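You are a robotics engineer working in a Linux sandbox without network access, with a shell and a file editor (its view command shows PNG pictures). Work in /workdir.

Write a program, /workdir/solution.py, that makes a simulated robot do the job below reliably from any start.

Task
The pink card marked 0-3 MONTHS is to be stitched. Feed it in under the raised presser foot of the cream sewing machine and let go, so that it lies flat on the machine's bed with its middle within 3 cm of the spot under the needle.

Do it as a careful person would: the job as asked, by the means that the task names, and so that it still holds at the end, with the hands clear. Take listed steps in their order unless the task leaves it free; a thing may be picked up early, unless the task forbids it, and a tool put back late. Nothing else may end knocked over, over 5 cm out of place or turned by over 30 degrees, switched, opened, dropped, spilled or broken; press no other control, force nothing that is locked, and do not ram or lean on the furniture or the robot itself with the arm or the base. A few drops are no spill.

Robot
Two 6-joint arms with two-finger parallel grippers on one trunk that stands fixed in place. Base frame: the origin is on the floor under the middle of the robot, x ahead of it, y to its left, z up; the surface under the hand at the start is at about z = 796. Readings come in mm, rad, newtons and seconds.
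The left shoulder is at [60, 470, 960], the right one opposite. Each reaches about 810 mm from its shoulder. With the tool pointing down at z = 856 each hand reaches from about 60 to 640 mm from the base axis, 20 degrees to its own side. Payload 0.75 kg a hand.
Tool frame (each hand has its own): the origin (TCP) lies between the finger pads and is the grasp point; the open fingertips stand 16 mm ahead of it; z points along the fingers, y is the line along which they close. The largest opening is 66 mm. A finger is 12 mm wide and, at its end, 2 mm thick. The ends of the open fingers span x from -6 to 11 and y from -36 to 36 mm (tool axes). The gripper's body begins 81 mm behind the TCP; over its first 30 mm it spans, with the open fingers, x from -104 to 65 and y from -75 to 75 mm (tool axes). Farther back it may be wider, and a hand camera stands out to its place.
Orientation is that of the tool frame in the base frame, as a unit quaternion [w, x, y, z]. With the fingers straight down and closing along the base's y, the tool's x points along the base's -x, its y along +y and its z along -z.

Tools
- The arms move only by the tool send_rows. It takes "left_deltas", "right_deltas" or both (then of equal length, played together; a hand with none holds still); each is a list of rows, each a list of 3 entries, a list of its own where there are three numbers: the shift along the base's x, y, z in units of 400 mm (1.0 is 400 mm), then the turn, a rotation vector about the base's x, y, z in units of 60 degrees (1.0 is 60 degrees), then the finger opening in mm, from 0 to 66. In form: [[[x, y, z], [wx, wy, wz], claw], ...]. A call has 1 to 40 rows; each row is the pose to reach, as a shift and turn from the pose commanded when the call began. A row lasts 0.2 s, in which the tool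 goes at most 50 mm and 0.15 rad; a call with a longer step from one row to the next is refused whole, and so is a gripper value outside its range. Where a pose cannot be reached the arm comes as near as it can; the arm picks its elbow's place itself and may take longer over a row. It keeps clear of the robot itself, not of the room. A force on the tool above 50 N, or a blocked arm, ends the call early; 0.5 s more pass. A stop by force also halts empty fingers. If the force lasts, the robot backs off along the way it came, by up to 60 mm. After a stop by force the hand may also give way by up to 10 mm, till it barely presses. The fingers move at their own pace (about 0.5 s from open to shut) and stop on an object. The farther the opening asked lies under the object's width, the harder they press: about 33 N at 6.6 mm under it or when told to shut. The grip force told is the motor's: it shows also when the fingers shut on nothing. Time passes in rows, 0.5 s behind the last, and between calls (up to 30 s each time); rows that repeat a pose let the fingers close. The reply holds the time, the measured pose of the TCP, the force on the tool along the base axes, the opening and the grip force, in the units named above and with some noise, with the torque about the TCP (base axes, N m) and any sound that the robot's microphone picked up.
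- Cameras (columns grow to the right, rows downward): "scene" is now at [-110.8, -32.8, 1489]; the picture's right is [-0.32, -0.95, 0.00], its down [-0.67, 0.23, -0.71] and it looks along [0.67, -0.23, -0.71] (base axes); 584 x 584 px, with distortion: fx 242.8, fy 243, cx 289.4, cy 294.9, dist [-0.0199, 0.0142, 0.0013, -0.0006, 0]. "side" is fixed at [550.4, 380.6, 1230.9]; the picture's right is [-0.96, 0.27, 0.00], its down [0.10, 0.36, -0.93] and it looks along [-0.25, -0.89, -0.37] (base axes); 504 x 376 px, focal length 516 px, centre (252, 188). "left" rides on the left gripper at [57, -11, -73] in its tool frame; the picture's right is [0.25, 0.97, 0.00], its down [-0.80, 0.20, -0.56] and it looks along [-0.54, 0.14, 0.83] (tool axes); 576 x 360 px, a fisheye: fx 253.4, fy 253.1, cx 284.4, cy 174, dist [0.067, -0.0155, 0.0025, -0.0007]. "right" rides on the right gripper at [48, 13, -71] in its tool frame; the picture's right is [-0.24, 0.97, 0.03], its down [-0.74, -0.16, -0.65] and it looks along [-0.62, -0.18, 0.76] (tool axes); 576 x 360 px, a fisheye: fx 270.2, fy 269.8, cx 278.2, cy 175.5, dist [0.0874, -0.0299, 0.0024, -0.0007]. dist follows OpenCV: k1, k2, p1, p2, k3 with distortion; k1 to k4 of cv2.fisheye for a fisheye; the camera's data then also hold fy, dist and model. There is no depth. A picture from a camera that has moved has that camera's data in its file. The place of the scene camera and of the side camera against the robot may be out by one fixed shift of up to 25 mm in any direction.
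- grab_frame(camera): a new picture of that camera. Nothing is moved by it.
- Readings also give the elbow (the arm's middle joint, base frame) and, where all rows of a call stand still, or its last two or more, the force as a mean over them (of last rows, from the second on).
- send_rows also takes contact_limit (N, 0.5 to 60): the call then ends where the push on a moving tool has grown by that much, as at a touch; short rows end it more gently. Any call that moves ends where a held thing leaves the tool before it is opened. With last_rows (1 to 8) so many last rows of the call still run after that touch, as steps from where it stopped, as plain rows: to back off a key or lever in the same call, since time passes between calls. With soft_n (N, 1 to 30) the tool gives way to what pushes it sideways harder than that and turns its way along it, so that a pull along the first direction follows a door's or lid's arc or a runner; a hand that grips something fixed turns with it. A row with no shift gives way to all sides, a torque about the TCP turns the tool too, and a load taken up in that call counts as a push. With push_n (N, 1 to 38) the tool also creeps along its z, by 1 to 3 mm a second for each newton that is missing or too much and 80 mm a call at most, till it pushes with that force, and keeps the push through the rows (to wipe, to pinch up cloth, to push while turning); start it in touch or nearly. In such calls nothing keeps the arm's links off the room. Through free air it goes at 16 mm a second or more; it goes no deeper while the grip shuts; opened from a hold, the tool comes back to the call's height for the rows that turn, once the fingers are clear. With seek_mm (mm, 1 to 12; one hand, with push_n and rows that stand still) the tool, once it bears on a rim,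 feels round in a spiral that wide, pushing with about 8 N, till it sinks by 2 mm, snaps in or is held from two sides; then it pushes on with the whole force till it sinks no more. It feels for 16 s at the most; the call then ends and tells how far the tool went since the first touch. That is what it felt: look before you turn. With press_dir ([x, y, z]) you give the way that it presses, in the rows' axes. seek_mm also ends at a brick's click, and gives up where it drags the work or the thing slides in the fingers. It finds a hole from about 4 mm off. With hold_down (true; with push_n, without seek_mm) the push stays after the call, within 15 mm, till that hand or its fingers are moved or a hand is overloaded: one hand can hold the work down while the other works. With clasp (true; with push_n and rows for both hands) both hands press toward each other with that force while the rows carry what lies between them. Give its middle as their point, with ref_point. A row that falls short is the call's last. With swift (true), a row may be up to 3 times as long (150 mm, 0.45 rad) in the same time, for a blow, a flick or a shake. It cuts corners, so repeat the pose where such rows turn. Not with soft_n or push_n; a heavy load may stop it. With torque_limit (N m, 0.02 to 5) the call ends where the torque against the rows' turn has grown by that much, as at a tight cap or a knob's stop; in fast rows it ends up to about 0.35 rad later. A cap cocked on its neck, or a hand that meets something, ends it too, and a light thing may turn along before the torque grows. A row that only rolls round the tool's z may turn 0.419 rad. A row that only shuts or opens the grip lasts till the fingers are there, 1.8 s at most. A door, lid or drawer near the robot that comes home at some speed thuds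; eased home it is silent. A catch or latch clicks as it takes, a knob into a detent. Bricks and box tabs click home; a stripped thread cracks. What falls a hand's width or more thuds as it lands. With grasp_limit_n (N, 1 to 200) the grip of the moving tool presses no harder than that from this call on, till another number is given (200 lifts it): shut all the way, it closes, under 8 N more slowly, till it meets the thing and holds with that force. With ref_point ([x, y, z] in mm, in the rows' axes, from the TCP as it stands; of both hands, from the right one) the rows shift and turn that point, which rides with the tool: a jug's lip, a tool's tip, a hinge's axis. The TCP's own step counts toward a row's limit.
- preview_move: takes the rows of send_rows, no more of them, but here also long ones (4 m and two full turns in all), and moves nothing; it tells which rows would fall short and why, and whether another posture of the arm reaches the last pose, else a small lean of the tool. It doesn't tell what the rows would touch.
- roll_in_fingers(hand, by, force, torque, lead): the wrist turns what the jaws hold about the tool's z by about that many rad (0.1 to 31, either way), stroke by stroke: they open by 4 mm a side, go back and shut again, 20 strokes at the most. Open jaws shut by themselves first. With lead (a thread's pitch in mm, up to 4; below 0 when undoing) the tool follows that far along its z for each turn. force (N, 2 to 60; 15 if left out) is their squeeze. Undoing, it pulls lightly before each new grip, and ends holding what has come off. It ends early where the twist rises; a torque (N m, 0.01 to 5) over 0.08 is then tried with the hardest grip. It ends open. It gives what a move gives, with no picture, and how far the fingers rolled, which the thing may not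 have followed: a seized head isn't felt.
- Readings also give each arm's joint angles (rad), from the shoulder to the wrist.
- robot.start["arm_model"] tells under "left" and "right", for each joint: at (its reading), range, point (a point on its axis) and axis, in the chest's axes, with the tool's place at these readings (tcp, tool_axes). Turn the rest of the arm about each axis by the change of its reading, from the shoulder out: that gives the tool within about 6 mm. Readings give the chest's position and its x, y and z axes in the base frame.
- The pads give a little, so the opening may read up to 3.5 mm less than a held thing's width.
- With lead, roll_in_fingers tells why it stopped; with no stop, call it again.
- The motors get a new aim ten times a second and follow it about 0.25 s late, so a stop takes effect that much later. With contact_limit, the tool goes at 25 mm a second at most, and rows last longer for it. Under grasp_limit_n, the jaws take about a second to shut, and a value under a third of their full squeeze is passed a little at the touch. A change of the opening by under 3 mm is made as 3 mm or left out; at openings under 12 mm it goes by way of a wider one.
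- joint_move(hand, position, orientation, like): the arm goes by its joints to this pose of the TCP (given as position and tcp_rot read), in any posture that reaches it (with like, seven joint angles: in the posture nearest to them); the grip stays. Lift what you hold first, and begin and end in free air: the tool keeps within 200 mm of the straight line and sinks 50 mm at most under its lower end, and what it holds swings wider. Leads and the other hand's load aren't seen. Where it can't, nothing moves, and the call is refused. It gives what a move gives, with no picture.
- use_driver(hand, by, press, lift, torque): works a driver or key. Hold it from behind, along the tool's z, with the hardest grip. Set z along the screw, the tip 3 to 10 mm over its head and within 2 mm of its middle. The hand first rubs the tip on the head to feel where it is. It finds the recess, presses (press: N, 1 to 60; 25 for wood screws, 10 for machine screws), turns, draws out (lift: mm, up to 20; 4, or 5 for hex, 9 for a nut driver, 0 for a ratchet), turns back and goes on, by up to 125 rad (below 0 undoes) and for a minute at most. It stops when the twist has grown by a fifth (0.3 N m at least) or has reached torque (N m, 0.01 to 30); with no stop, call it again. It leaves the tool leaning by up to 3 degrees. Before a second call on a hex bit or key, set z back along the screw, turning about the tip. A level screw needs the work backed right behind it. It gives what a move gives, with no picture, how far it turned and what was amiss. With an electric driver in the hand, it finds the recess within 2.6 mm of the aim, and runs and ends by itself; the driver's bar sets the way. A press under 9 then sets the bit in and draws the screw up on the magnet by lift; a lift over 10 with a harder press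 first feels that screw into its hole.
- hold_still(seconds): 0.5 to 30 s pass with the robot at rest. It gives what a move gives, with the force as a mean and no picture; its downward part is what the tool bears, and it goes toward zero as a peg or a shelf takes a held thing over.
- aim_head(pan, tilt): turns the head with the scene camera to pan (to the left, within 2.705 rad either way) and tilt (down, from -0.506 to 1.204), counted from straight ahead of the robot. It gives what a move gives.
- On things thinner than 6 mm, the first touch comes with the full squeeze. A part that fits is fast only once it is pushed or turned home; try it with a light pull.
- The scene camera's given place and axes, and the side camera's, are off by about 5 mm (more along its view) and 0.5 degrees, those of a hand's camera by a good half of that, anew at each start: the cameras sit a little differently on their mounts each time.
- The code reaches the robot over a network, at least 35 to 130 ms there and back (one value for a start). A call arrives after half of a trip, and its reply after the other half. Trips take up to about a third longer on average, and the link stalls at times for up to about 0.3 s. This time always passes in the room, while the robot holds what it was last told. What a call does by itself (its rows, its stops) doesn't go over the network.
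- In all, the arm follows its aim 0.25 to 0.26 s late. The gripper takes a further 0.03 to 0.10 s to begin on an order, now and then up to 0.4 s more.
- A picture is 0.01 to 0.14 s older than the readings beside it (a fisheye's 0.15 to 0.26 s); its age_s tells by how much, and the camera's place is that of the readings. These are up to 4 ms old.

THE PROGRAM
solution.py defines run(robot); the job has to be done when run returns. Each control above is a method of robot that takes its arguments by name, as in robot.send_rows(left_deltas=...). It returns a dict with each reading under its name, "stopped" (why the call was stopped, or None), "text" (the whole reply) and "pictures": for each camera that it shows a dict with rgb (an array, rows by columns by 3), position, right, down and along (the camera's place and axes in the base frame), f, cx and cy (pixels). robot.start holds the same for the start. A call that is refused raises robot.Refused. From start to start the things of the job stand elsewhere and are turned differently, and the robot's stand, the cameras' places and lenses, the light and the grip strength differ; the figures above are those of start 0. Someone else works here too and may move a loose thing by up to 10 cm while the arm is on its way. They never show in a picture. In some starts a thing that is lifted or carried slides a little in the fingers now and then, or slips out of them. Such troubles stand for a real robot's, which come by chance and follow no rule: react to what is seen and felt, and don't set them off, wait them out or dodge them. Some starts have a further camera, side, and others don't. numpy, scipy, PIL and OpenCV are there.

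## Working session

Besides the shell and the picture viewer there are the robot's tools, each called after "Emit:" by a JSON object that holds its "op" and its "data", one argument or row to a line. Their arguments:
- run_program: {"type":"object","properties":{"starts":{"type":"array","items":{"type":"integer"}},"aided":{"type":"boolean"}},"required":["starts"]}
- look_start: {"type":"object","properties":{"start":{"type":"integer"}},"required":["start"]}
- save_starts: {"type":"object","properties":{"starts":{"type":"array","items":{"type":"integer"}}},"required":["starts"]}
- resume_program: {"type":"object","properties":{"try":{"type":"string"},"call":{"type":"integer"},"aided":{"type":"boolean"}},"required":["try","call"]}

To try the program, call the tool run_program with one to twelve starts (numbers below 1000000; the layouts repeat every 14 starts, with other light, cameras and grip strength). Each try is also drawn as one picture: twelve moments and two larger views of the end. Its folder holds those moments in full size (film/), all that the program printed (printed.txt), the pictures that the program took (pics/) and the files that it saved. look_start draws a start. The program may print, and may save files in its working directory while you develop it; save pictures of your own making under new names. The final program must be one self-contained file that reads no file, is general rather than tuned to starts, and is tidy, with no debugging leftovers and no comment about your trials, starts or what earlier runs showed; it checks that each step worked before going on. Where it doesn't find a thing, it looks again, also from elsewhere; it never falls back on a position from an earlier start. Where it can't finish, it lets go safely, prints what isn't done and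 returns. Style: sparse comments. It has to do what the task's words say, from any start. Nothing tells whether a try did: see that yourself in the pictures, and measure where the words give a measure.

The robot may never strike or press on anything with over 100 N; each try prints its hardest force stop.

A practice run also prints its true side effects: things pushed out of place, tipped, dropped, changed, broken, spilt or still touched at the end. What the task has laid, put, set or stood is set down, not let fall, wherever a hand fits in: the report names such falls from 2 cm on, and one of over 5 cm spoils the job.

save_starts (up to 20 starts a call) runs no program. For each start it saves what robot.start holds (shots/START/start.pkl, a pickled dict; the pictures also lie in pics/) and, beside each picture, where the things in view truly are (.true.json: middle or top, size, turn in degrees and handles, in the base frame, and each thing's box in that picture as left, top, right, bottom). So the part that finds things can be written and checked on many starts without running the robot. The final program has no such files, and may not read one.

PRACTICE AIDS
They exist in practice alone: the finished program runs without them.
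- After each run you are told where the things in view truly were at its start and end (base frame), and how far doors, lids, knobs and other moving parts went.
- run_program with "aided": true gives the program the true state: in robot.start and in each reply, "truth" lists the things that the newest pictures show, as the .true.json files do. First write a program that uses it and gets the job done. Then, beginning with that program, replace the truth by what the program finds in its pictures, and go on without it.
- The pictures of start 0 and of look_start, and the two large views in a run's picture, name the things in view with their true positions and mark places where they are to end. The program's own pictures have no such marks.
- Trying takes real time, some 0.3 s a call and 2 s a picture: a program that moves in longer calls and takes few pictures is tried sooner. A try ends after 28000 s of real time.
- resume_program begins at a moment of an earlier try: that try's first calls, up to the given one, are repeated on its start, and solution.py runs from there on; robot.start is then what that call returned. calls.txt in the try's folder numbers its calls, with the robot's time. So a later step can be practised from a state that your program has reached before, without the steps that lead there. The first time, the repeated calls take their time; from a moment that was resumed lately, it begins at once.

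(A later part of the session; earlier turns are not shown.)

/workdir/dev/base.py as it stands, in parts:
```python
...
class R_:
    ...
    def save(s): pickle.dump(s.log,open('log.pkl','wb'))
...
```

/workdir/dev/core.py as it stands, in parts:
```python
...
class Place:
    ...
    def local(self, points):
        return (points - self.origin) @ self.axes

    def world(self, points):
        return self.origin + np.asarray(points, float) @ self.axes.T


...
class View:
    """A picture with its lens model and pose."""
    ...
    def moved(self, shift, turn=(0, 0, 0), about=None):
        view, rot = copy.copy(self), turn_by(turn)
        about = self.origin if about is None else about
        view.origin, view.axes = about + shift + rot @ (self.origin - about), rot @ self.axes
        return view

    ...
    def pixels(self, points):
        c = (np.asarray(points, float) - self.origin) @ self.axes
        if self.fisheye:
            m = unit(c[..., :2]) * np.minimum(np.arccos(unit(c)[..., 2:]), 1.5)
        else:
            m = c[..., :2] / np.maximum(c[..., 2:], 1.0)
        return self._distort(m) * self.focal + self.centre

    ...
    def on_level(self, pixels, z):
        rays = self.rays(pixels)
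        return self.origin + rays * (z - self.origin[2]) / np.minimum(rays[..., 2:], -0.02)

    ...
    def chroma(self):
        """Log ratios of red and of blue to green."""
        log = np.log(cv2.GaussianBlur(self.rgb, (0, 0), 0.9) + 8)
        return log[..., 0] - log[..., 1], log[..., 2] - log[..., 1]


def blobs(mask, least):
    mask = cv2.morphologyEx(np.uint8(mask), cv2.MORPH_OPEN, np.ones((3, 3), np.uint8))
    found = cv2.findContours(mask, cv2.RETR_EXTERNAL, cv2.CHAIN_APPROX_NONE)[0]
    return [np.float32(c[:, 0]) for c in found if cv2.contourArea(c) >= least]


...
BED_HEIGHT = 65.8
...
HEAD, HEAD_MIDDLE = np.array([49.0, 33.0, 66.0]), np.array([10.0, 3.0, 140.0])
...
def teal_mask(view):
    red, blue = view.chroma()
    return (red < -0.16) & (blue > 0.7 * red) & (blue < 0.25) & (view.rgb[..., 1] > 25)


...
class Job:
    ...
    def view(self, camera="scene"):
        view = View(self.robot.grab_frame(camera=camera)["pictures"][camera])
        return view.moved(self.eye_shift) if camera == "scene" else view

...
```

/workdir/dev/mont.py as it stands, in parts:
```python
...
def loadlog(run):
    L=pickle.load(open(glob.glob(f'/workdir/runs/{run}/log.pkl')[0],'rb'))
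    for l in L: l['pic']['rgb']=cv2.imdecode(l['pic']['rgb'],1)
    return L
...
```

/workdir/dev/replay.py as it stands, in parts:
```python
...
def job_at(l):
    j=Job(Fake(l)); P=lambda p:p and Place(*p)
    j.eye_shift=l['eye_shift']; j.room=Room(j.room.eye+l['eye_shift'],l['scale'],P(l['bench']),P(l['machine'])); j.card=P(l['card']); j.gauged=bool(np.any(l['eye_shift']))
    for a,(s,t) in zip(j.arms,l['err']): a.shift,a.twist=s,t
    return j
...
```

```bash
cd /workdir/dev; cat p3_arm.py p4_plan.py
```

```text
# ---------------------------------------------------------------- arms

UPPER, FORE, HAND, CRANK = 305.85, 300.0, 199.8, 0.196
TIP = 16.0
SINK = 2.0                          # the step by which a hand feels its way down
LOWEST = np.array([-1.7, -1.4, 0.42, -2.85, -1.72, -2.85])
HIGHEST = np.array([1.7, 1.16, 2.58, 2.85, 2.05, 2.85])
LEVEL_TOOL = np.array([[0.0, 0, 1], [0, 1, 0], [-1, 0, 0]])


@functools.lru_cache(maxsize=None)
def tool_axes(yaw, pitch, roll=0):
    """Fingers heading along yaw and dipped by pitch; at roll 0 they close sideways, at 90 up and down."""
    return Rotation.from_euler("ZYX", [yaw, pitch, roll], degrees=True).as_matrix() @ LEVEL_TOOL


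def between(a, b, count):
    """So many poses along the straight way from pose a to pose b, without a."""
    turn = Rotation.from_matrix(b[1] @ a[1].T).as_rotvec(degrees=True)
    return [(a[0] + (b[0] - a[0]) * t, turn_by(turn * t) @ a[1]) for t in np.arange(1, count + 1) / count]


def rows_needed(a, b, step, turn=0.13):
    angle = Rotation.from_matrix(b[1] @ a[1].T).magnitude()
    return int(np.ceil(max(np.linalg.norm(b[0] - a[0]) / step, angle / turn, 1)))


def in_range(path):
    return (path > LOWEST).all() and (path < HIGHEST).all()


def shaded(eye, sights, middles, radii):
    """Which lines of sight from the eye pass through one of the balls."""
    return (np.linalg.norm(np.cross(sights[:, None], middles - eye), axis=-1) < radii).any(1)


def cheapest(options, rate):
    """Of (cost, option) pairs, the (total, result) with the least cost plus rate(option)[0]."""
    best = (np.inf, None)
    for cost, option in sorted(options, key=lambda o: o[0]):
        if cost >= best[0]:
            break
        more, result = rate(option)
        if cost + more < best[0]:
            best = (cost + more, result)
    return best


class Arm:
    """One arm's model and motions. shift and twist say how far the hand truly is from its reading."""

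    def __init__(self, robot, side, readings):
        self.robot, self.side, self.readings = robot, side, readings
        self.sign = 1 if side == "right" else -1
        self.senses = np.array([self.sign, 1, 1, self.sign, 1, self.sign])
        self.shoulder = np.add(readings["chest position"], readings["arm_model"][side]["point"][1])
        self.way_out, self.backward = [], np.zeros(6, bool)
        self.forget()

    def forget(self):
        self.shift, self.twist = np.zeros(3), np.eye(3)

    def read_pose(self):
        w, x, y, z = self.readings[self.side + "_tcp_rot"]
        return np.array(self.readings[self.side + "_position"], float), Rotation.from_quat([x, y, z, w]).as_matrix()

    def pose(self):
        position, axes = self.read_pose()
        return position + self.shift, self.twist @ axes

    def width(self):
        return float(np.clip(self.readings[self.side + "_width"], 0, 66))

    def camera(self):
        point, axes = self.pose()
        return point + axes @ [52, 0, -72]

    def fit_error(self, view, rim, trust, corners, spread, thick=0.0):
        """The shift and turn of the hand that make its camera see the corners on this rim."""
        point = self.read_pose()[0]
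        offset = corners.mean(0) - flat_box(view, rim, corners[0, 2])[0].origin
        return Outline(view, rim, trust, lambda x: point + (corners - x[:3] - point) @ turn_by(x[3:]),
                       [spread] * 3 + [3.5] * 3, thick, np.r_[offset, 0, 0, 0])

    def joints(self):
        angles = np.array(self.readings[self.side + "_joint angles"])
        return np.delete(angles, 2) * self.senses

    def chain(self, q):
        """Elbows, wrists, tool points and tool axes for rows of joint angles."""
        upper = Rotation.from_euler("ZY", np.c_[q[:, 0], q[:, 1] + CRANK])
        fore = Rotation.from_euler("ZY", np.c_[q[:, 0], q[:, 1] + q[:, 2] - np.pi / 2])
        axes = (fore * Rotation.from_euler("XYX", q[:, 3:])).as_matrix() @ LEVEL_TOOL
        elbow = self.shoulder + upper.apply([0, 0, UPPER])
        wrist = elbow + fore.apply([FORE, 0, 0])
        return elbow, wrist, wrist + HAND * axes[:, :, 2], axes

    def solve(self, poses, after=None):
        """Joint angles for the poses, with the wrist bent one way throughout (as in after, if given), or None."""
        points, axes = np.array([p[0] for p in poses]), np.array([p[1] for p in poses])
        wrist = points - HAND * axes[:, :, 2] - self.shoulder
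        cos = ((wrist ** 2).sum(1) - UPPER ** 2 - FORE ** 2) / (2 * UPPER * FORE)
        if np.abs(cos).max() >= 1:
            return None
        bend, waist = np.arccos(cos), np.arctan2(wrist[:, 1], wrist[:, 0])
        lean = np.arccos(unit(wrist)[:, 2]) - np.arctan2(FORE * np.sin(bend), UPPER + FORE * cos)
        m = Rotation.from_euler("ZY", np.c_[waist, lean + bend - np.pi / 2]).inv().as_matrix() @ axes @ LEVEL_TOOL.T
        paths = [np.c_[waist, lean - CRANK, bend + CRANK, np.arctan2(s * m[:, 1, 0], -s * m[:, 2, 0]),
                       s * np.arccos(np.clip(m[:, 0, 0], -1, 1)), np.arctan2(s * m[:, 0, 1], s * m[:, 0, 2])]
                 for s in (1, -1)]
        if after is not None:
            return paths[int(after[4] < 0)]
        return min(paths, key=lambda path: np.abs(path[:, 3]).max() + 9 * (not in_range(path)))

    def balls(self, q, width):
        """The arm as balls: their middles for each row of q, their radii, and which are on the fingers."""
        fingers = [(x * a, y * (width / 2 + b), z, r) for x in (-1, 1) for y in (-1, 1)
                   for a, b, z, r in ((6, 4, 0, 5), (12, 10, -25, 10), (19, 13, -52, 13))]
        rail = [(x, y, -93, 17) for x in (-9, 9) for y in (-63, -38, 38, 63)]
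        body = [(-82, -8, -126, 30), (-82, 8, -126, 30), (58, 12 * self.sign, -80, 17),
                (-5, 0, -116, 37), (0, 0, -160, 36), (0, 0, -200, 38)]
        tool = np.array(fingers + rail + body, float)
        elbow, wrist, point, axes = self.chain(q)
        links = [elbow + (wrist - elbow) * t for t in (0, 0.25, 0.45, 0.65, 0.83)]
        links += [elbow + (self.shoulder - elbow) * t for t in (0.2, 0.4, 0.6)]
        middles = np.concatenate([point[:, None] + tool[:, :3] @ axes.transpose(0, 2, 1), np.stack(links, 1)], 1)
        radii = np.r_[tool[:, 3], [36.0] * len(links)]
        return middles, radii, np.arange(len(radii)) < len(fingers)

    def hides(self, view, pixels):
        middles, radii, _ = self.balls(self.joints()[None], self.width())
        return shaded(view.origin, view.rays(pixels), middles[0] + self.shift, radii + 8)

    def rate(self, poses, width, room, after=None, watched=None, fingers_free=True):
        """(cost, joint path) of going through the poses; watched are points the head should see at the end."""
        q = self.solve(poses, after)
        if q is None or not in_range(q) or np.abs(q[:, 4]).min() < 0.15 or (np.abs(np.diff(q, axis=0)) > 1.4).any():
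            return np.inf, None
        middles, radii, fingers = self.balls(q, width)
        gaps = room.distance(middles) - radii
        gap = gaps[:, ~fingers].min()
        if gap < 7 or (fingers_free and gaps[:, fingers].min() < 1):
            return np.inf, None
        cost = (max(28 - gap, 0) / 7) ** 2 + 5 * max(0.8 - q[:, 2].min(), 0) + 8 * max(q[:, 2].max() - 2.35, 0)
        cost += 5 * max(0.3 - np.abs(q[:, 4]).min(), 0) + 5 * max(np.abs(q[:, 4]).max() - 1.45, 0)
        if watched is not None:
            cost += 4 * shaded(room.eye, unit(watched - room.eye), middles[-1], radii + 4).mean()
        return cost, q

    def slack(self, q):
        """How much farther each joint trails its command when it turns backward than when it turns forward."""
        wrist = self.chain(q[None])[1][0] - self.shoulder
        return np.array([5, 8 + 0.072 * np.hypot(*wrist[:2]), 15, 4, 6, 4]) / 1000

    def play(self, path, width, **options):
        """Run along a joint path from its first row, taking up the slack of each joint that reverses."""
        at = path[0]
        aims, widths = [at - self.backward * self.slack(at)], []
        for q, w in zip(path[1:], np.broadcast_to(width, len(path) - 1)):
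            moves = np.abs(q - at) > 0.002
            backward = np.where(moves, q < at, self.backward)
            if (backward != self.backward)[1:3].any():
                aims.append(at - backward * self.slack(at))
                widths.append(w)
            at, self.backward = np.where(moves, q, at), backward
            aims.append(at - backward * self.slack(at))
            widths.append(w)
        poses = list(zip(*self.chain(np.array(aims))[2:]))
        steps = [(*pose, float(w)) for a, b, w in zip(poses, poses[1:], widths)
                 for pose in between(a, b, rows_needed(a, b, 49, 0.148))]
        for first in range(0, len(steps), 40):
            start = steps[first - 1] if first else poses[0]
            rows = [[((p - start[0]) / 400).tolist(),
                     (Rotation.from_matrix(axes @ start[1].T).as_rotvec(degrees=True) / 60).tolist(), w]
                    for p, axes, w in steps[first:first + 40]]
            self.call(self.robot.send_rows, **{self.side + "_deltas": rows}, **options)

    def call(self, control, **arguments):
        try:
            reply = control(**arguments)
        except self.robot.Refused as refusal:
            raise Setback(f"a move was refused: {refusal}") from refusal
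        self.readings.update(reply)
        if reply["stopped"]:
            raise Setback(f"a move was stopped: {reply['stopped']}")

    def trace(self, poses, width, **options):
        """Go through the poses, one a row."""
        read = [(point - self.shift, self.twist.T @ axes) for point, axes in poses]
        path = self.solve([self.read_pose()] + read, self.joints())
        if path is None:
            raise Setback(f"a pose is out of the {self.side} arm's reach")
        self.play(path, width, **options)

    def follow(self, poses, width, step=25, **options):
        """Go along straight lines through the poses."""
        path = [self.pose()]
        for pose in poses:
            path += between(path[-1], pose, rows_needed(path[-1], pose, step))
        self.trace(path[1:], width, **options)

    def reach(self, pose, width, step=25, within=2.5):
        """Go straight to the pose and make up for what the soft joints lag."""
        for _ in range(3):
            self.follow([pose], width, step)
            miss = np.linalg.norm(self.pose()[0] - pose[0])
            if miss < within:
                return
            if miss > 22:
                break
        if miss > 8:
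            raise Setback(f"the {self.side} hand fell {miss:.0f} mm short")

    def set_fingers(self, widths):
        self.trace([self.pose()] * len(widths), widths)

    def press_down(self, pose, width, lag):
        """Sink onto what the fingers should meet at about this pose, till the hand stays lag mm behind its command."""
        point, axes = pose
        self.way_out = [-60 * axes[:, 2]]
        self.follow([(point + 20 * UP - 30 * axes[:, 2], axes)], width)
        self.reach((point + 20 * UP, axes), width, step=12)
        self.way_out.insert(0, 32 * UP)
        self.follow([(point + 12 * UP, axes)], width, step=4)
        heights = [self.pose()[0][2]]
        while heights[-1] > point[2] - 25:
            self.call(self.robot.send_rows, **{self.side + "_deltas": [[[0, 0, -SINK / 400], [0, 0, 0], width]]})
            heights = heights[-5:] + [self.pose()[0][2]]
            if heights[-1] - heights[0] + SINK * (len(heights) - 1) >= lag:
                return
        raise Setback("the fingers found nothing to bear on")

    def back_out(self):
        """Leave the work by the shifts noted on the way in."""
        while self.way_out:
            point, axes = self.pose()
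            self.follow([(point + self.way_out.pop(0), axes)], self.width(), step=20)

    def travel(self, goal, room, width=66):
        """Go by the joints to goal, through the way point that keeps best clear of the room."""
        self.forget()
        start, random = self.joints(), np.random.default_rng(0)
        if np.abs(goal - start).max() < 0.04:
            return

        def path_by(via, count):
            t = np.linspace(0, 1, count + 1)[:, None]
            return start + (goal - start) * t + 4 * t * (1 - t) * via

        ends = self.balls(np.array([start, goal]), width)[0]
        bulge = 0.15 * np.linalg.norm(ends[1] - ends[0], axis=1).max() * np.sin(np.linspace(0, np.pi, 31))

        def rate(via):
            q = path_by(via, 30)
            if (q < np.minimum(LOWEST, start) - 0.03).any() or (q > np.maximum(HIGHEST, start) + 0.03).any():
                return np.inf, None
            middles, radii, _ = self.balls(q, width)
            gap = (room.distance(middles) - radii).min(1)
            wanted = np.minimum(np.linspace(gap[0], gap[-1], 31) + bulge, 70)
            spare = gap.min() - min(gap[0], gap[-1], 25)
            return np.mean((np.maximum(wanted - gap, 0) / 18) ** 2) - min(spare, 0), (via, spare)

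        vias = [np.zeros(6)] + [random.normal([0, -0.3, 0, 0, 0, 0], [0.2, 0.25, 0.3, 0.1, 0.3, 0.3]) * size
                                for size in np.linspace(0.2, 1.5, 150)]
        _, found = cheapest([(2 * np.linalg.norm(via), via) for via in vias], rate)
        if found is None or found[1] < -15:
            raise Setback(f"no clear way for the {self.side} arm")
        for count in range(2, 120, 2):
            path = path_by(found[0], count)
            poses = list(zip(*self.chain(path)[2:]))
            if all(rows_needed(a, b, 40) == 1 for a, b in zip(poses, poses[1:])):
                break
        # Rows cannot take the wrist through its straight posture; that stretch is gone by the joints.
        straight = np.flatnonzero(np.abs(path[:, 4]) < 0.25)
        if np.abs(path[:, 4]).min() < 0.12:
            if straight[0] > 0:
                self.play(path[:straight[0] + 1], width)
            self.turn_joints(path[straight[-1]])
            path = np.vstack([self.joints(), path[straight[-1] + 1:]])
        self.play(np.vstack([path, goal]), width)
        if np.abs(self.joints() - goal).max() > 0.25:
            raise Setback(f"the {self.side} arm did not get to its posture")

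    def turn_joints(self, q):
        _, _, points, axes = self.chain(q[None])
        x, y, z, w = Rotation.from_matrix(axes[0]).as_quat().tolist()
        self.backward = q < self.joints()
        self.call(self.robot.joint_move, hand=self.side, position=points[0].tolist(), orientation=[w, x, y, z],
                  like=np.insert(q * self.senses, 2, 0).tolist())

    def rest_joints(self):
        return np.array([-0.75 * self.sign, -0.45, 1.45, 0.0, 1.85, 0.0])


# ---------------------------------------------------------------- the room and the plans

AIM = np.array([0.0, 8.0, 0.0])     # from the needle, a little toward the bed's open end
SHED_WIDTH = 22.0                   # the opening with which the card is let go


class Room:
    """What has been seen: bench, machine and other standing things, and the shared scale."""
< truncated lines 305-374 >
... jaws shut."""
    axes, ahead, slope = tool_axes(yaw, pitch, 90), turn_z(yaw)[:, 0], np.radians(pitch)
    beyond = ((room.card_rim(card) - tip) @ ahead).max()
    overlap = np.sum(room.inside_card(card, tip - np.arange(40)[:, None] * ahead) > 0)
    rises = np.linspace(-max(15, overlap * np.tan(slope) + 3), beyond * np.sin(slope) + 2, 12)
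    tilts = np.arcsin(np.maximum(rises + overlap * np.sin(slope), 0) / (beyond + overlap))
    tips = tip + np.outer(rises, UP) + np.outer(1.15 * (beyond + overlap) * (1 - np.cos(tilts)), ahead)
    widths = np.linspace(66, 0, 12).tolist()
    scoop = [on_lower_tip(point, axes, width) for point, width in zip(tips, widths)]
    return dict(card=card, yaw=yaw, held=Place(Place(tip, yaw).local(card.origin), card.yaw - yaw),
                look=(card.origin + axes @ [14, 62, -118], axes),
                high=(scoop[0][0] - 50 * ahead + 22 * UP, axes),
                low=(scoop[0][0] - 42 * ahead + 3 * UP, axes), scoop=scoop, widths=widths)


def shed_poses(room, tip, yaw, pitch):
    """Poses and openings that draw the lower finger out from under the card.

    It gets steeper as it comes clear of the machine's head, so that the card slides off it; past the bed's side it
    sinks, which sets down a card that still clings to its pad."""
    backs = np.arange(0.0, 240, 6)
    tips = tip - np.outer(backs + 4, turn_z(yaw)[:, 0])
    past = backs - backs[np.argmax(room.inside_bed(tips) < -7)]
    sinks, pitches = np.clip(1.4 * past[past < 56], 0, 28), np.minimum(pitch + backs / 2.1, 42)
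    widths = SHED_WIDTH + 1.2 * sinks
    return [on_lower_tip(point + (7 - sink) * UP, tool_axes(yaw, dip, 90), width)
            for point, sink, dip, width in zip(tips, sinks, pitches, widths)], widths


def feed_poses(room, held, yaw, short, pitch):
    """The card goes in under the foot, to so far short of the aim; the hand begins to leave it at this pitch.

    held is the card's place in a level frame at the fingertips that heads along the fingers."""
    machine, scale = room.machine, room.scale
    hand = Place([0, 0, 0], machine.yaw + yaw)
    ahead, middle = hand.axes[:, 0], hand.world(held.origin)
    card = Place(machine.world(AIM) - short * unit(middle), hand.yaw + held.yaw)
    tip, beyond = card.origin - middle, room.card_rim(held)[:, 0].max()
    axes = tool_axes(hand.yaw, min(np.degrees(np.arcsin(13 / beyond)), 15), 90)
    shed, widths = shed_poses(room, tip, hand.yaw, pitch)
    return dict(card=card, yaw=yaw, tip=tip, shed=shed, widths=widths,
                look=(machine.world([PLATE_BEHIND * scale, 0, 82]) - 125 * scale * ahead + 14 * axes[:, 0], axes),
                touch=on_lower_tip(machine.world(AIM) - 44 * scale * ahead + 2 * UP, tool_axes(hand.yaw, 25, 90), 0),
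                before=on_lower_tip(tip + 25 * UP - (beyond - held.origin[0] + 45 * scale) * ahead, axes, CARD_THICK),
                fed=on_lower_tip(tip + 15 * UP, axes, CARD_THICK),
                opened=on_lower_tip(tip + 15 * UP, axes, SHED_WIDTH))


def carry_poses(room, grasp, feed):
    """Up and in over the bench, then across to above the pose before the foot."""
    inward, raised, before = room.bench.axes[:, 0], grasp["scoop"][-1], feed["before"]
    top = np.r_[(raised[0] + 35 * inward)[:2], before[0][2] + 8]
    return [(raised[0] + 20 * UP + 15 * inward, raised[1]), (top, tool_axes(grasp["yaw"], 12, 90)),
            (before[0] + 8 * UP, before[1])]


class Planner:
    """Picks among ways to do a step. With variety above 0 it also takes second-best ones."""

    def __init__(self, arms, room, variety):
        self.arms, self.room, self.variety = arms, room, variety
        self.random = np.random.default_rng(variety)

    def choose(self, options, rate):
        return cheapest([(cost + 1.5 * self.variety * self.random.random(), option) for cost, option in options], rate)

    def look(self, card):
        """An arm and its joints for a look at the card from well above it, or None."""
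        room = self.room
        options = [(abs(pitch - 60) / 15 + abs(turn) / 40 + (190 - away) / 40 + 4 * (arm.side == "left"),
                    (arm, tool_axes(heading(card.origin - arm.shoulder) + turn, pitch), away))
                   for arm, turn, pitch, away in itertools.product(self.arms, (-30, 0, 30), (45, 60, 75), (190, 150))]

        def rate(option):
            arm, axes, away = option
            pose = (card.origin + axes @ [0.25 * away, 0, -away], axes)
            cost, q = arm.rate([pose], 66, room, watched=room.card_rim(card))
            if q is None:
                return np.inf, None
            middles, radii, _ = arm.balls(q, 66)
            return cost + max(70 - (room.distance(middles) - radii).min(), 0) / 8, (arm, q[0])

        return self.choose(options, rate)[1]

    def drags(self, card, goal, follows):
        """(cost, spot, stroke, end place) for pressing on the card's face, which follows by that share."""
        room, shift = self.room, (goal.origin - card.origin) * [1, 1, 0]
        if room.on_bed(card):
            grid, inside, ample = (range(-50, 51, 5), range(-27, 28, 6)), room.inside_bed, 20
        else:
            grid, inside, ample = ((-40, -25, -12, 0, 12, 25, 40), (-14, 0, 14)), room.inside_bench, 32
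        for u, v, share in itertools.product(*grid, (1, 0.85, 0.7, 0.55, 0.4, 0.25)):
            spot, stroke = card.world([u * room.scale, v * room.scale, CARD_THICK / 2]), share * shift
            support = min(inside(spot), inside(spot + stroke))
            if support >= 13:
                cost = (u / 50) ** 2 + (v / 22) ** 2 + max(ample - support, 0) / 5
                yield cost, spot, stroke, Place(card.origin + follows * stroke, card.yaw)

    def shoves(self, card, goal):
        """(cost, spot, stroke, end place) for setting a fingertip down beside the card and pushing its edge."""
        room, half = self.room, np.r_[CARD * self.room.scale, 0]
        inside = room.inside_bed if room.on_bed(card) else room.inside_bench
        for side, offset, slant in itertools.product(range(0, 360, 90), np.linspace(-0.7, 0.7, 7), range(-24, 25, 12)):
            contact, way = turn_z(side) @ [-1, offset, 0] * half, turn_z(card.yaw + side + slant)[:, 0]
            start, end, ends = card.world(contact), card, []
            for length in range(3, 91, 3):
                yaw = end.yaw + np.degrees(3 * np.cross(end.axes @ contact, way)[2] / (contact @ contact + half @ half))
                end = Place(start + length * way - turn_z(yaw) @ contact, yaw)
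                strays = end.origin + np.outer([-0.4 * length, 0.4 * length], np.cross(UP, way))
                if abs(card.yaw + slant - yaw) > 35 or inside(strays).min() < 13:
                    break
                ends.append((room.apart(end, goal), length, end))
            if ends:
                _, length, end = min(ends)
                spot, stroke = start - 15 * way - CARD_THICK / 2 * UP, (length + 13) * way
                if inside(np.array([spot, spot + stroke])).min() > 13 and not room.in_the_way(end):
                    yield 2 + offset ** 2 + (slant / 30) ** 2, spot, stroke, end

    def tip_leans(self, arm, card, on_face):
        """(cost, tool axes, axes for the look before, touching point, opening) for working with the shut tips."""
        if self.room.on_bed(card):
            for yaw, pitch in itertools.product(range(-105, 46, 15), (28, 36, 45)):
                axes = tool_axes(self.room.machine.yaw + yaw, pitch, 90)
                yield (45 - pitch) / 8, axes, axes, [0, -2, TIP], 0
            return
        ahead = heading(card.origin - arm.shoulder)
        for turn, pitch in itertools.product(range(-40, 41, 20), (36, 43, 50, 58, 66, 73, 80)):
            yield (abs(turn) / 60 + abs(pitch - (73 if on_face else 58)) / 9, tool_axes(ahead + turn, pitch),
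                   tool_axes(ahead + turn, np.clip(pitch, 48, 66)), [11, 0, TIP], 0)

    def pad_leans(self):
        """The same for pressing with the upper finger's pad, while the lower finger hangs beside the bed."""
        for yaw, pitch in itertools.product(range(-105, 46, 15), (38, 45, 52)):
            axes = tool_axes(self.room.machine.yaw + yaw, pitch, 90)
            yield abs(pitch - 47) / 4 + (wrap(yaw, 90) / 30) ** 2, axes, axes, [0, 33, TIP], 66

    def slide(self, card, goal, follows):
        """A stroke that takes the card toward the goal, or None."""
        room, options = self.room, []
        for on_face, strokes in ((True, self.drags(card, goal, follows)), (False, self.shoves(card, goal))):
            strokes = [(cost + 18 * room.apart(end, goal) / room.apart(card, goal), spot, stroke, end)
                       for cost, spot, stroke, end in strokes if room.apart(end, goal) < 0.97 * room.apart(card, goal)]
            for arm in self.arms:
                if np.linalg.norm(card.origin - arm.shoulder) > 860:
                    continue
                leans = list(self.pad_leans() if on_face and room.on_bed(card) else self.tip_leans(arm, card, on_face))
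                options += [(stroke[0] + lean[0] + 3 * (arm.side == "left"), (arm, on_face, *stroke[1:], *lean[1:]))
                            for stroke in strokes for lean in leans]

        def rate(option):
            arm, on_face, spot, stroke, end, axes, looking, touching, width = option
            lower_tip = spot + np.array([[-7, -width, 0], [7, -width, 0]]) @ axes.T
            if width and room.inside_bed(np.vstack([lower_tip, lower_tip + stroke])).max() > -8:
                return np.inf, None
            look = spot + looking @ [22, -15, -115] if room.on_bed(card) else card.origin + looking @ [12, 0, -110]
            press = spot - axes @ touching
            points = [press + 20 * UP, press + stroke + 30 * UP, press + stroke, press + stroke / 2, press]
            cost, q = arm.rate([(look, looking)] + [(point, axes) for point in points], width, room,
                               watched=room.card_rim(card))
            return cost, q is not None and dict(arm=arm, joints=q[0], press=(press, axes), width=width,
                                                stroke=stroke, end=end, on_face=on_face)

        return self.choose(options, rate)[1]

    def feed(self, held, near=None, after=None):
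        """(cost, feed) for laying the held card under the foot, with the hand heading near the given yaw."""
        room, options = self.room, []
        yaws = range(-90, 51, 10) if near is None else range(near - 20, near + 21, 10)
        shorts = (-4, 2, 8) if near is None else (-4, 2, 8, 16, 24, 32)
        for yaw, short, pitch in itertools.product(yaws, shorts, (34, 28, 22)):
            cost = (short + 4) / 4 + (34 - pitch) / 3 + (0 if near is None else abs(yaw - near) / 5)
            options.append((cost, (yaw, short, pitch)))

        def rate(option):
            feed = feed_poses(room, held, *option)
            gap = room.from_foot(feed["tip"])
            if gap < 14:
                return np.inf, None
            lifted = (feed["touch"][0] + 30 * UP, feed["touch"][1])
            poses = [feed["before"], feed["look"], lifted, feed["touch"], feed["opened"]]
            poses += feed["shed"][::3] + feed["shed"][::-3] + [feed["before"]]
            cost, q = self.arms[0].rate(poses, SHED_WIDTH, room, after, fingers_free=False,
                                        watched=room.card_rim(feed["card"]) + feed["before"][0] - feed["fed"][0])
            return cost + max(22 - gap, 0) / 3, q is not None and dict(feed, joints=q[1])

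        return self.choose(options, rate)

    def grips(self, card):
        """(cost, fingertips' place, turn) of the grips on what overhangs the bench's edge."""
        room = self.room
        for turn, across in itertools.product(range(-40, 71, 10), (0, -11, 11, -24, 24)):
            clear = room.inside_bench(card.origin) + 10 + 4 * abs(np.sin(np.radians(turn)))
            tips = card.origin + np.array([[-clear - out, across, 0] for out in range(0, 60, 2)]) @ room.bench.axes.T
            depths = room.inside_card(card, tips)
            first = np.argmax(depths <= 26)
            if depths[first] >= 13:
                yield max(23 - depths[first], 0) / 2 + (turn / 50) ** 2 + abs(across) / 20, tips[first], turn

    def take(self, cards):
        """Of (cost, card place) pairs, the best one with a grasp and a feed to go with it, or None."""
        arm, room, feeds = self.arms[0], self.room, {}
        options = [(base + cost + (pitch - 10) / 7, (card, tip, room.bench.yaw + turn, pitch))
                   for base, card in cards for cost, tip, turn in self.grips(card) for pitch in (10, 15, 20, 26, 33)]

        def rate(option):
            grasp = grasp_poses(room, *option)
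            held, scoop = grasp["held"], grasp["scoop"]
            cost, q = arm.rate([grasp["look"], grasp["high"], grasp["low"], scoop[0]], 66, room)
            if q is None:
                return np.inf, None
            key = (*np.round(held.origin / 4), round(held.yaw), q[-1, 4] > 0)
            if key not in feeds:
                feeds[key] = self.feed(held, after=q[-1])
            feed_cost, feed = feeds[key]
            if feed is None:
                return np.inf, None
            stops = scoop[-1:] + carry_poses(room, grasp, feed)
            way = stops[:1] + [p for a, b in zip(stops, stops[1:]) for p in between(a, b, rows_needed(a, b, 30, 0.2))]
            carry_cost, carried = arm.rate(way, 3, room, after=q[-1])
            if carried is None or min(room.distance(in_fingers(p, room.card_rim(held))).min() for p in way[2:]) < 6:
                return np.inf, None
            return cost + feed_cost + carry_cost / 2, dict(grasp, joints=q[0], feed=feed)

        return self.choose(options, rate)[1]

    def edge_places(self, card):
        """(cost, place) for the places along the bench's edge to which the card could be slid."""
        room = self.room
        askew = wrap(card.yaw - room.bench.yaw, 180)
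        turns = [(0, 0)] + [(2 + abs(askew) / 20, -askew)] * bool(abs(askew) > 15)
        for (cost, stay), (more, turn), along in itertools.product(((0, 20), (4, 14)), turns, range(-240, 601, 40)):
            shift = room.bench.axes @ [stay - room.inside_bench(card.origin), along, 0]
            place = Place(card.origin + shift, card.yaw + turn)
            if along <= 0 or room.machine.local(place.origin)[1] < 455 * room.scale:
                yield cost + more + abs(along) / 50, place

    def way_to_edge(self, card, place, follows):
        """The next goal on the way to that place: a card that has to be pushed along or turned keeps off the edge."""
        bench = self.room.bench
        along, turn = abs((place.origin - card.origin) @ bench.axes[:, 1]), abs(wrap(place.yaw - card.yaw, 180))
        if turn > 15 or (follows < 0.6 and along > 30):
            return Place(place.origin + 45 * bench.axes[:, 0], place.yaw)
        return place
```

```bash
cd /workdir/dev; sed -n 1,85p p4_plan.py; cat tail.py; cat replay.py; cat ed.py; cat t_mach.py
```

```text
# ---------------------------------------------------------------- the room and the plans

AIM = np.array([0.0, 8.0, 0.0])     # from the needle, a little toward the bed's open end
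SHED_WIDTH = 22.0                   # the opening with which the card is let go


class Room:
    """What has been seen: bench, machine and other standing things, and the shared scale."""

    def __init__(self, eye, scale, bench=None, machine=None, posts=()):
        self.eye, self.scale, self.bench, self.machine, self.posts = eye, scale, bench, machine, posts
        base = Place([0, 0, 0], 0)
        boxes = [(base, 1, [-220, -605, DECK_TOP - 60], [DECK_FRONT, 605, DECK_TOP]),
                 (base, 1, [-220, -70, DECK_TOP], [-70, 70, 1600])]
        boxes += [(base, 1, [0, y - 60, DECK_TOP], [120, y + 60, 985]) for y in (-470, 470)]
        if bench:
            boxes.append((bench, scale, [0, -1500, -37], [700, 1500, 0]))
            boxes.append((bench, scale, [35, -1500, -300], [700, 1500, 0]))
            boxes += [(post, scale, [-35, -35, 0], [35, 35, 135]) for post in posts]
        if machine:
            parts = [([-BED_FRONT, -295, -BED_HEIGHT], [92, BED_LEFT, 0]),      # bed
                     (HEAD_MIDDLE - HEAD, HEAD_MIDDLE + HEAD),
                     ([-55, -34, 105], [-35, 14, 160]),                         # tension dial
                     ([-65, 30, 105], [26, 64, 141]),                           # foot lever, with room to spare
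                     ([-42, -295, 112], [58, 0, 232]),                          # arm
                     ([-70, -295, 0], [75, -175, 232]),                         # column
                     ([-13, -10, 21], [22, 10, 27]),                            # presser foot
                     ([-4, -4, 21], [20, 4, 80])]                               # needle and bar
            boxes += [(machine, scale, low, high) for low, high in parts]
        self.boxes = [(Place(frame.world(np.add(high, low) / 2 * size), frame.yaw), np.subtract(high, low) / 2 * size)
                      for frame, size, low, high in boxes]

    def with_card(self, card):
        room = copy.copy(self)
        room.boxes = self.boxes + ([(card, np.r_[CARD * self.scale, 3])] if card else [])
        return room

    def distance(self, points):
        return np.min([box_distance(frame.local(points), half) for frame, half in self.boxes], 0)

    def inside_bed(self, points):
        """How far points lie inside the bed's sides."""
        u, v, _ = np.moveaxis(self.machine.local(points), -1, 0) / self.scale
        return np.min([u + BED_FRONT, 92 - u, BED_LEFT - v, v + 175], 0) * self.scale

    def from_foot(self, point):
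        """How far a point lies from the presser foot, seen from above."""
        return box_distance(self.machine.local(point)[:2] / self.scale - [4.5, 0], [17.5, 10]) * self.scale

    def inside_bench(self, points):
        return self.bench.local(points)[..., 0]

    def inside_card(self, card, points):
        return -box_distance(card.local(points)[..., :2], CARD * self.scale)

    def on_bed(self, card):
        return card.origin[2] > self.machine.origin[2] - 10

    def card_rim(self, card):
        return card.world([(*(CARD * p * self.scale), 0) for p in itertools.product((-1, 0, 1), repeat=2) if any(p)])

    def in_the_way(self, card):
        """Whether something stands where the card would lie."""
        return self.distance(self.card_rim(card) + 8 * UP).min() < 0

    def apart(self, card, goal):
        """How far the card is from the goal; on the bench its heading counts too."""
        turn = 0 if self.on_bed(goal) else wrap(card.yaw - goal.yaw, 180)
        return np.linalg.norm([*(card.origin - goal.origin)[:2], 1.5 * turn])


def on_lower_tip(tip, axes, width):
    """The pose that has the lower finger's tip at this point."""
    return tip - axes @ [0, -width / 2, TIP], axes


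def grasp_poses(room, card, tip, yaw, pitch):
    """The lower finger comes in under the overhang and tilts the card up while the jaws shut."""
    axes, ahead, slope = tool_axes(yaw, pitch, 90), turn_z(yaw)[:, 0], np.radians(pitch)
    beyond = ((room.card_rim(card) - tip) @ ahead).max()
    overlap = np.sum(room.inside_card(card, tip - np.arange(40)[:, None] * ahead) > 0)
    rises = np.linspace(-max(15, overlap * np.tan(slope) + 3), beyond * np.sin(slope) + 2, 12)
    tilts = np.arcsin(np.maximum(rises + overlap * np.sin(slope), 0) / (beyond + overlap))


# ================= dev tail
import pickle, time, functools, traceback
np.set_printoptions(precision=1, suppress=True, linewidth=200)
LOG = []
TRUTH = {}
class Spy:
    def __init__(s, r):
        s.r = r; s.start = r.start; s.Refused = r.Refused; s.last = r.start; s.n = 0; s.note(r.start)
    def note(s, rep):
        for t in rep.get('truth') or []:
            if isinstance(t, dict): TRUTH[t['name']] = t
        if 'right_position' in rep: s.last = rep
        return rep
    def send_rows(s, **k):
        h = 'right' if 'right_deltas' in k else 'left'; rows = k[h + '_deltas']; p0 = np.array(s.last[h + '_position'])
        rep = s.note(s.r.send_rows(**k)); s.n += 1
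        s.rows = len(rows); s.zs = getattr(s, 'zs', []) + [rep[h + '_position'][2]]
        return rep
    def joint_move(s, **k):
        s.n += 1; print('   #%d joint_move' % s.n, np.round(k['like'], 2).tolist()); return s.note(s.r.joint_move(**k))
    def aim_head(s, **k):
        s.n += 1; return s.note(s.r.aim_head(**k))
    def hold_still(s, **k):
        s.n += 1; return s.note(s.r.hold_still(**k))
    def grab_frame(s, camera):
        rep = s.note(s.r.grab_frame(camera=camera)); s.n += 1
        c = TRUTH.get('store card')
        print('   #%d pic %s [%d]' % (s.n, camera, len(LOG)), c and (c['centre'], c['yaw'], c['tilt']))
        j = JOB[0]
        fl = lambda p: p and (p.origin, p.yaw)
        LOG.append(dict(cam=camera, pic=rep['pictures'][camera], state={k: v for k, v in s.last.items() if k != 'pictures'}, T=dict(TRUTH), eye_shift=j.eye_shift, scale=j.room.scale, bench=fl(j.room.bench), machine=fl(j.room.machine), card=fl(j.card), by=traceback.extract_stack()[-3].name, err=[(a.shift, a.twist) for a in j.arms]))
        return rep
def show(v):
    if isinstance(v, Place): return 'P(%s %.1f)' % (v.origin, v.yaw)
    if isinstance(v, Outline): return 'O(%s sc%.2f %s)' % (v.x, v.score, v.sides)
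    if isinstance(v, Arm): return v.side
    if isinstance(v, np.ndarray) and v.shape == (3, 3): return 'R%s' % Rotation.from_matrix(v @ LEVEL_TOOL.T).as_euler('ZYX', degrees=True)
    if isinstance(v, (tuple, list)): return '(' + ' '.join(show(x) for x in v) + ')'
    if isinstance(v, dict): return '{' + ' '.join('%s=%s' % (k, show(x[0] if k in ('scoop', 'shed') else x)) for k, x in v.items() if k not in 'look before opened fed back touch high low widths'.split()) + '}'
    if isinstance(v, float): return '%.3f' % v
    return str(v)
def spy(owner, name, before=False, label=None):
    f = owner[name] if isinstance(owner, dict) else getattr(owner, name)
    @functools.wraps(f)
    def g(*a, **k):
        if before: print('>', name, show(a[1:])[:60])
        t = time.process_time(); r = f(*a, **k)
        if not before: print(' ', label or name, '%.1fs' % (time.process_time() - t), show(r))
        return r
    owner.__setitem__(name, g) if isinstance(owner, dict) else setattr(owner, name, g)
for n in 'reconcile find_held find_bench find_machine find_posts plan_look plan_slide plan_take'.split():
    if n in globals(): spy(globals(), n)
spy(Job, 'see_card'); spy(Job, 'gauge_at_machine')
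for n in ('look', 'slide', 'take'): spy(Planner, n, label='plan_' + n)
_pf = Planner.feed
def pf(s, held, near=None, after=None):
    r = _pf(s, held, near, after)
    if near is not None: print('  refeed', show(r))
    return r
Planner.feed = pf
_hc = Job.holds_card
def hc(s, arm):
    print('  holds', arm.width(), pink_at_fingers(s.view(arm.side), arm.read_pose())); return _hc(s, arm)
Job.holds_card = hc
FITS = []
_fe = Arm.fit_error
def fe(s, *a, **k):
    FITS.append(_fe(s, *a, **k)); return FITS[-1]
Arm.fit_error = fe
def wrap_gauge(name):
    f = getattr(Job, name)
    def g(s, *a, **k):
        FITS.clear()
        try: return f(s, *a, **k)
        finally: print(' ', name, len(FITS), FITS and show(max(FITS, key=lambda f: f.score)))
    setattr(Job, name, g)
wrap_gauge('gauge_on_card'); wrap_gauge('gauge_on_plate')
_play = Arm.play
FILM = FILM_CAMS
def play(s, path, width, **k):
    p0 = s.read_pose()[0]; goal = s.chain(path[-1:])[2][0]
    try: _play(s, path, width, **k)
    finally:
        r = s.readings; h = s.side; names = [f.name for f in traceback.extract_stack()]
        print('   #%d t%.1f %s %s n%d' % (s.robot.n, r['t'], h[0], [n for n in names if hasattr(Arm, n)][0], s.robot.rows), goal - p0, 'miss', s.read_pose()[0] - goal, 'at', s.read_pose()[0], 'w', r[h + '_width'], 'F', np.array(r[h + '_force']).round(), r['stopped'] or '', *[l for l in r['text'].split('\n') if 'sound' in l or 'hear' in l or 'reach' in l])
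        if 'take_and_feed' in names and 'travel' not in names:
            for c in FILM:
                if c in s.robot.start['pictures']: s.robot.grab_frame(c)
Arm.play = play
for n in 'step slide take_and_feed first_look'.split():
    if hasattr(Job, n): spy(Job, n, True)
_pd = Arm.press_down
def pd(s, pose, *a, **k):
    s.robot.zs = []
    try: _pd(s, pose, *a, **k)
    finally: print('  pressed #%d' % s.robot.n, (np.array(s.robot.zs[-14:]) + s.shift[2] - pose[0][2]), 'xy', (s.pose()[0] - pose[0])[:2])
Arm.press_down = pd
JOB = []
_init = Job.__init__
def _i(s, r): JOB[:] = [s]; _init(s, r)
Job.__init__ = _i
_run = run
def run(robot):
    import sys, io, contextlib
    buf = io.StringIO()
    try:
        with contextlib.redirect_stdout(buf): _run(Spy(robot))
    finally:
        open('trace.txt', 'w').write(buf.getvalue())
        print(' '.join(l.split()[1] if l[0] == '>' else l for l in buf.getvalue().split('\n') if l and l[0] != ' ' and not l.startswith('> step')))
        for l in LOG: l['pic'] = dict(l['pic'], rgb=cv2.imencode('.png', np.asarray(l['pic']['rgb'], np.uint8))[1])
        pickle.dump(LOG, open('log.pkl', 'wb'))
exec(open('/workdir/dev/core.py').read())
from mont import loadlog, montage
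from cam import load
np.set_printoptions(precision=1, suppress=True, linewidth=200)
S0=load(0)[0]
class Fake:
    Refused=ValueError
    def __init__(s,l): s.l=l; s.start=dict(S0); s.start.update(l['state'])
    def grab_frame(s,camera): return dict(pictures={camera:s.l['pic']})
def job_at(l):
    j=Job(Fake(l)); P=lambda p:p and Place(*p)
    j.eye_shift=l['eye_shift']; j.room=Room(j.room.eye+l['eye_shift'],l['scale'],P(l['bench']),P(l['machine'])); j.card=P(l['card']); j.gauged=bool(np.any(l['eye_shift']))
    for a,(s,t) in zip(j.arms,l['err']): a.shift,a.twist=s,t
    return j
def draw(im,pts,col,k=1,line=False):
    pts=np.int32(np.round(((np.asarray(pts)+.5)*k-.5)*16))
    if line: cv2.polylines(im,[pts],True,col,1,cv2.LINE_AA,4)
    else:
        for p in pts: cv2.circle(im,tuple(map(int,p)),20,col,-1,cv2.LINE_AA,4)
def edge(c): return np.concatenate([np.linspace(a,b,12) for a,b in zip(c,np.roll(c,-1,0))])
def sub(f,a,b):
    s=open(f).read(); assert s.count(a)==1,(f,a,s.count(a)); open(f,'w').write(s.replace(a,b))
def subfn(f,start,end,new):
    s=open(f).read(); i=s.index(start); j=s.index(end,i+1) if end else len(s); open(f,'w').write(s[:i]+new+s[j:])
exec(open('replay.py').read())
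import sys,glob
fp=find_plate;pis=plate_in_sight;rec=[]
def find_plate(*a):
    r=fp(*a);rec.append('c%.2f'%r[0]);return r
def plate_in_sight(view, machine, scale):
    ring = np.array([p for p in itertools.product((-1, -0.5, 0, 0.5), (-1, -0.5, 0, 0.5, 1)) if max(map(abs, p)) == 1])
    inner, outer = (view.colours(view.pixels(machine.world(
        np.c_[ring * (PLATE + d) + [PLATE_BEHIND, 0], np.zeros(len(ring))] * scale))[None])[0].mean(-1) for d in (-8, 9))
    r=np.sort(inner/(outer+1)); rec.append('r%.2f-%.2f'%(r[2],r[-3])); return pis(view,machine,scale)
for run in sorted(r for a in sys.argv[1:] for r in glob.glob('/workdir/runs/'+a)):
    run=run.split('/')[-1];L=loadlog(run);l=L[0];e=L[-1];j=job_at(e);v=View(l['pic']).moved(e['eye_shift']);rec.clear()
    m=find_machine(v,j.room.bench,j.room.scale)
    red,blue=v.chroma(); c=find_cards(v,j.room.bench.origin[2]+1.2,j.room.scale)[0][1]; p=v.pixels(c.origin).round().astype(int)
    print(run,m is not None,*rec,'tint %.2f %.2f'%(red[p[1],p[0]],blue[p[1],p[0]]))
```

```bash
cd /workdir/dev; ls ../runs | tail -16; cat > t_teal.py <<'E'
exec(open('replay.py').read())
import sys,glob
ims=[]
for run in sorted(r for a in sys.argv[1:] for r in glob.glob('/workdir/runs/'+a)):
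    run=run.split('/')[-1]
    try: L=loadlog(run)
    except Exception as ex: continue
    l=L[0];e=L[-1]
    if not e['machine']: continue
    j=job_at(e);view=View(l['pic']).moved(e['eye_shift']);bench=j.room.bench;scale=j.room.scale
    z=bench.origin[2] + BED_HEIGHT * scale; out=[]
    red,blue=view.chroma()
    p=view.pixels(j.room.machine.world(HEAD_MIDDLE*scale)).round().astype(int)
    for contour in blobs(teal_mask(view), 20):
        middle = view.on_level((contour.min(0) + contour.max(0)) / 2, z + HEAD_MIDDLE[2] * scale)
        hull = np.array(list(itertools.product((-1, 1), repeat=3))) * HEAD * scale @ bench.axes.T
        expected = cv2.contourArea(cv2.convexHull(np.float32(view.pixels(middle + hull))))
        if np.linalg.norm(middle-j.room.machine.world(HEAD_MIDDLE*scale))<120: out.append('d%.0f a%.2f off%s'%(bench.local(middle)[0],cv2.contourArea(contour)/expected,j.room.machine.local(middle)/scale-HEAD_MIDDLE))
    print(run,out,'rb %.2f %.2f'%(red[p[1],p[0]],blue[p[1],p[0]]),view.rgb[p[1],p[0]])
    im=np.uint8(view.rgb).copy(); m=teal_mask(view); im2=im.copy(); im2[m]=[255,0,0]
    c=lambda a:cv2.resize(np.pad(a,((60,60),(60,60),(0,0)))[p[1]:p[1]+120,p[0]:p[0]+120],None,fx=3,fy=3,interpolation=0)
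    ims+= [c(im),c(im2)]
from PIL import Image
Image.fromarray(np.hstack(ims[:4])).save('/workdir/m1.png')
E
python t_teal.py '024*43*' '02[0-4]*'; python t_teal.py '024*43*'; grep -v '^   #' ../runs/024*43*/trace.txt | cut -c1-220 | head -40
```

```text
021_start7
022_start7
023_start10
023_start11
023_start13
023_start3
023_start7
023_start9
024_start42
024_start43
024_start44
024_start46
024_start47
024_start48
024_start50
024_start54
020_start3 [] rb -0.05 -0.15 [50. 54. 46.]
024_start43 ['d251 a0.38 off[  4.  -14.7   0. ]'] rb -0.24 -0.12 [ 77. 101.  88.]
> step ()
  find_bench 1.1s P([ 614.9 -284.4  809.6] -5.2)
  find_machine 0.0s P([ 839.3 -516.   875.5] -5.7)
  find_posts 0.0s ()
  plan_look 0.0s (right [ 0.2  0.6  1.1 -0.   0.9  0. ])
  gauge_on_card 3 O([ 34.3 -17.  -34.    3.6   1.8  -2.9] sc1.00 [1. 1. 1. 1.])
  see_card 0.4s (O([ 0.   0.5 -0.1 -0. ] sc1.00 [1. 1. 1. 1.]) P([ 793.2 -300.2  810.8] -4.5))
  reconcile 0.0s ([-6.2  8.1  6.4] 833.369 1.022)
  find_bench 1.3s P([ 591.5 -270.6  832.2] -5.2)
  find_machine 0.0s None
Setback: the head's and the hand's pictures do not agree.
> step ()
  find_bench 1.3s P([ 616.2 -284.2  811.4] -5.2)
  find_machine 0.0s P([ 841.2 -515.7  877.4] -5.3)
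  find_posts 0.0s ()
  plan_look 0.0s (right [ 0.2  0.6  1.1  0.   0.9 -0. ])
  gauge_on_card 4 O([ 35.4 -16.9 -32.    3.6   1.8  -2.8] sc1.00 [1. 1. 1. 1.])
  see_card 0.4s (O([ 0.1  0.5  0.8 -0. ] sc1.00 [1. 1. 1. 1.]) P([ 794.9 -300.1  812.6] -5.1))
  reconcile 0.0s ([-6.9  8.3  5.1] 834.030 1.023)
  find_bench 1.2s P([ 592.1 -270.5  832.8] -5.2)
  find_machine 0.0s None
Setback: the head's and the hand's pictures do not agree.
> step ()
  find_bench 1.1s P([ 615.7 -284.6  808.9] -5.2)
  find_machine 0.0s P([ 840.7 -516.6  874.7] -5.3)
  find_posts 0.0s ()
  plan_look 0.0s (right [ 0.2  0.5  1.6  0.   0.3 -0. ])
  gauge_on_card 4 O([ 35.3 -23.6 -34.1   3.5   1.7  -3.4] sc0.97 [0.9 1.  1.  1. ])
  see_card 0.3s (O([-0.2  0.9  0.5  0. ] sc1.00 [1. 1. 1. 1.]) P([ 793.9 -300.7  810.1] -4.5))
  reconcile 0.0s ([-5.5 12.5  6. ] 833.263 1.021)
  find_bench 1.1s P([ 592.  -265.3  832.1] -5.4)
  find_machine 0.0s P([ 808.  -489.4  899.2] -4.4)
  find_posts 0.0s ()
  plan_take 12.7s {card=P([ 611.9 -267.2  833.3] -4.8) yaw=24.600 held=P([36.7 -8.5  0. ] -29.4) scoop=([ 565.9 -279.   853.5] R[24.6 10.  90. ]) joints=[ 0.3  0.4  2.4 -0.1 -1.   1.6] feed={card=P([ 812.2 -483.2  899.2]
> slide (P([ 611.9 -267.2  833.3] -4.8))
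  plan_slide 0.4s {arm=right joints=[ 0.1  0.8  1.1  0.5  0.7 -0.7] press=([ 751.3 -296.1  853.8] R[34.9 50.   0. ]) width=0 stroke=[-131.2   12.4    0. ] end=P([ 635.  -269.4  833.3] -4.8) on_face=True}
  gauge_on_card 4 O([ 6.4 -3.1 -4.4  4.2  1.9 -2.1] sc1.00 [1. 1. 1. 1.])
  see_card 0.4s (O([ 0.7  3.4  0.6 -0. ] sc0.97 [1.  1.  0.9 1. ]) P([ 765.9 -283.   833.3] -5.8))
  pressed #36 [42.2 19.9 12.7  9.8  4.3 -0.1 -0.1 -0.4 -0.5 -0.5 -0.5] xy [0.1 0.8]
  see_card 0.3s (O([ 1.  -1.5 -2.5 -0. ] sc0.80 [1.  1.  0.5 0.7]) P([ 769.5 -282.4  833.3] -7.0))Traceback (most recent call last):
  File "/workdir/dev/t_teal.py", line 19, in <module>
    print(run,out,'rb %.2f %.2f'%(red[p[1],p[0]],blue[p[1],p[0]]),view.rgb[p[1],p[0]])
                                  ~~~^^^^^^^^^^^
IndexError: index 362 is out of bounds for axis 0 with size 360
```

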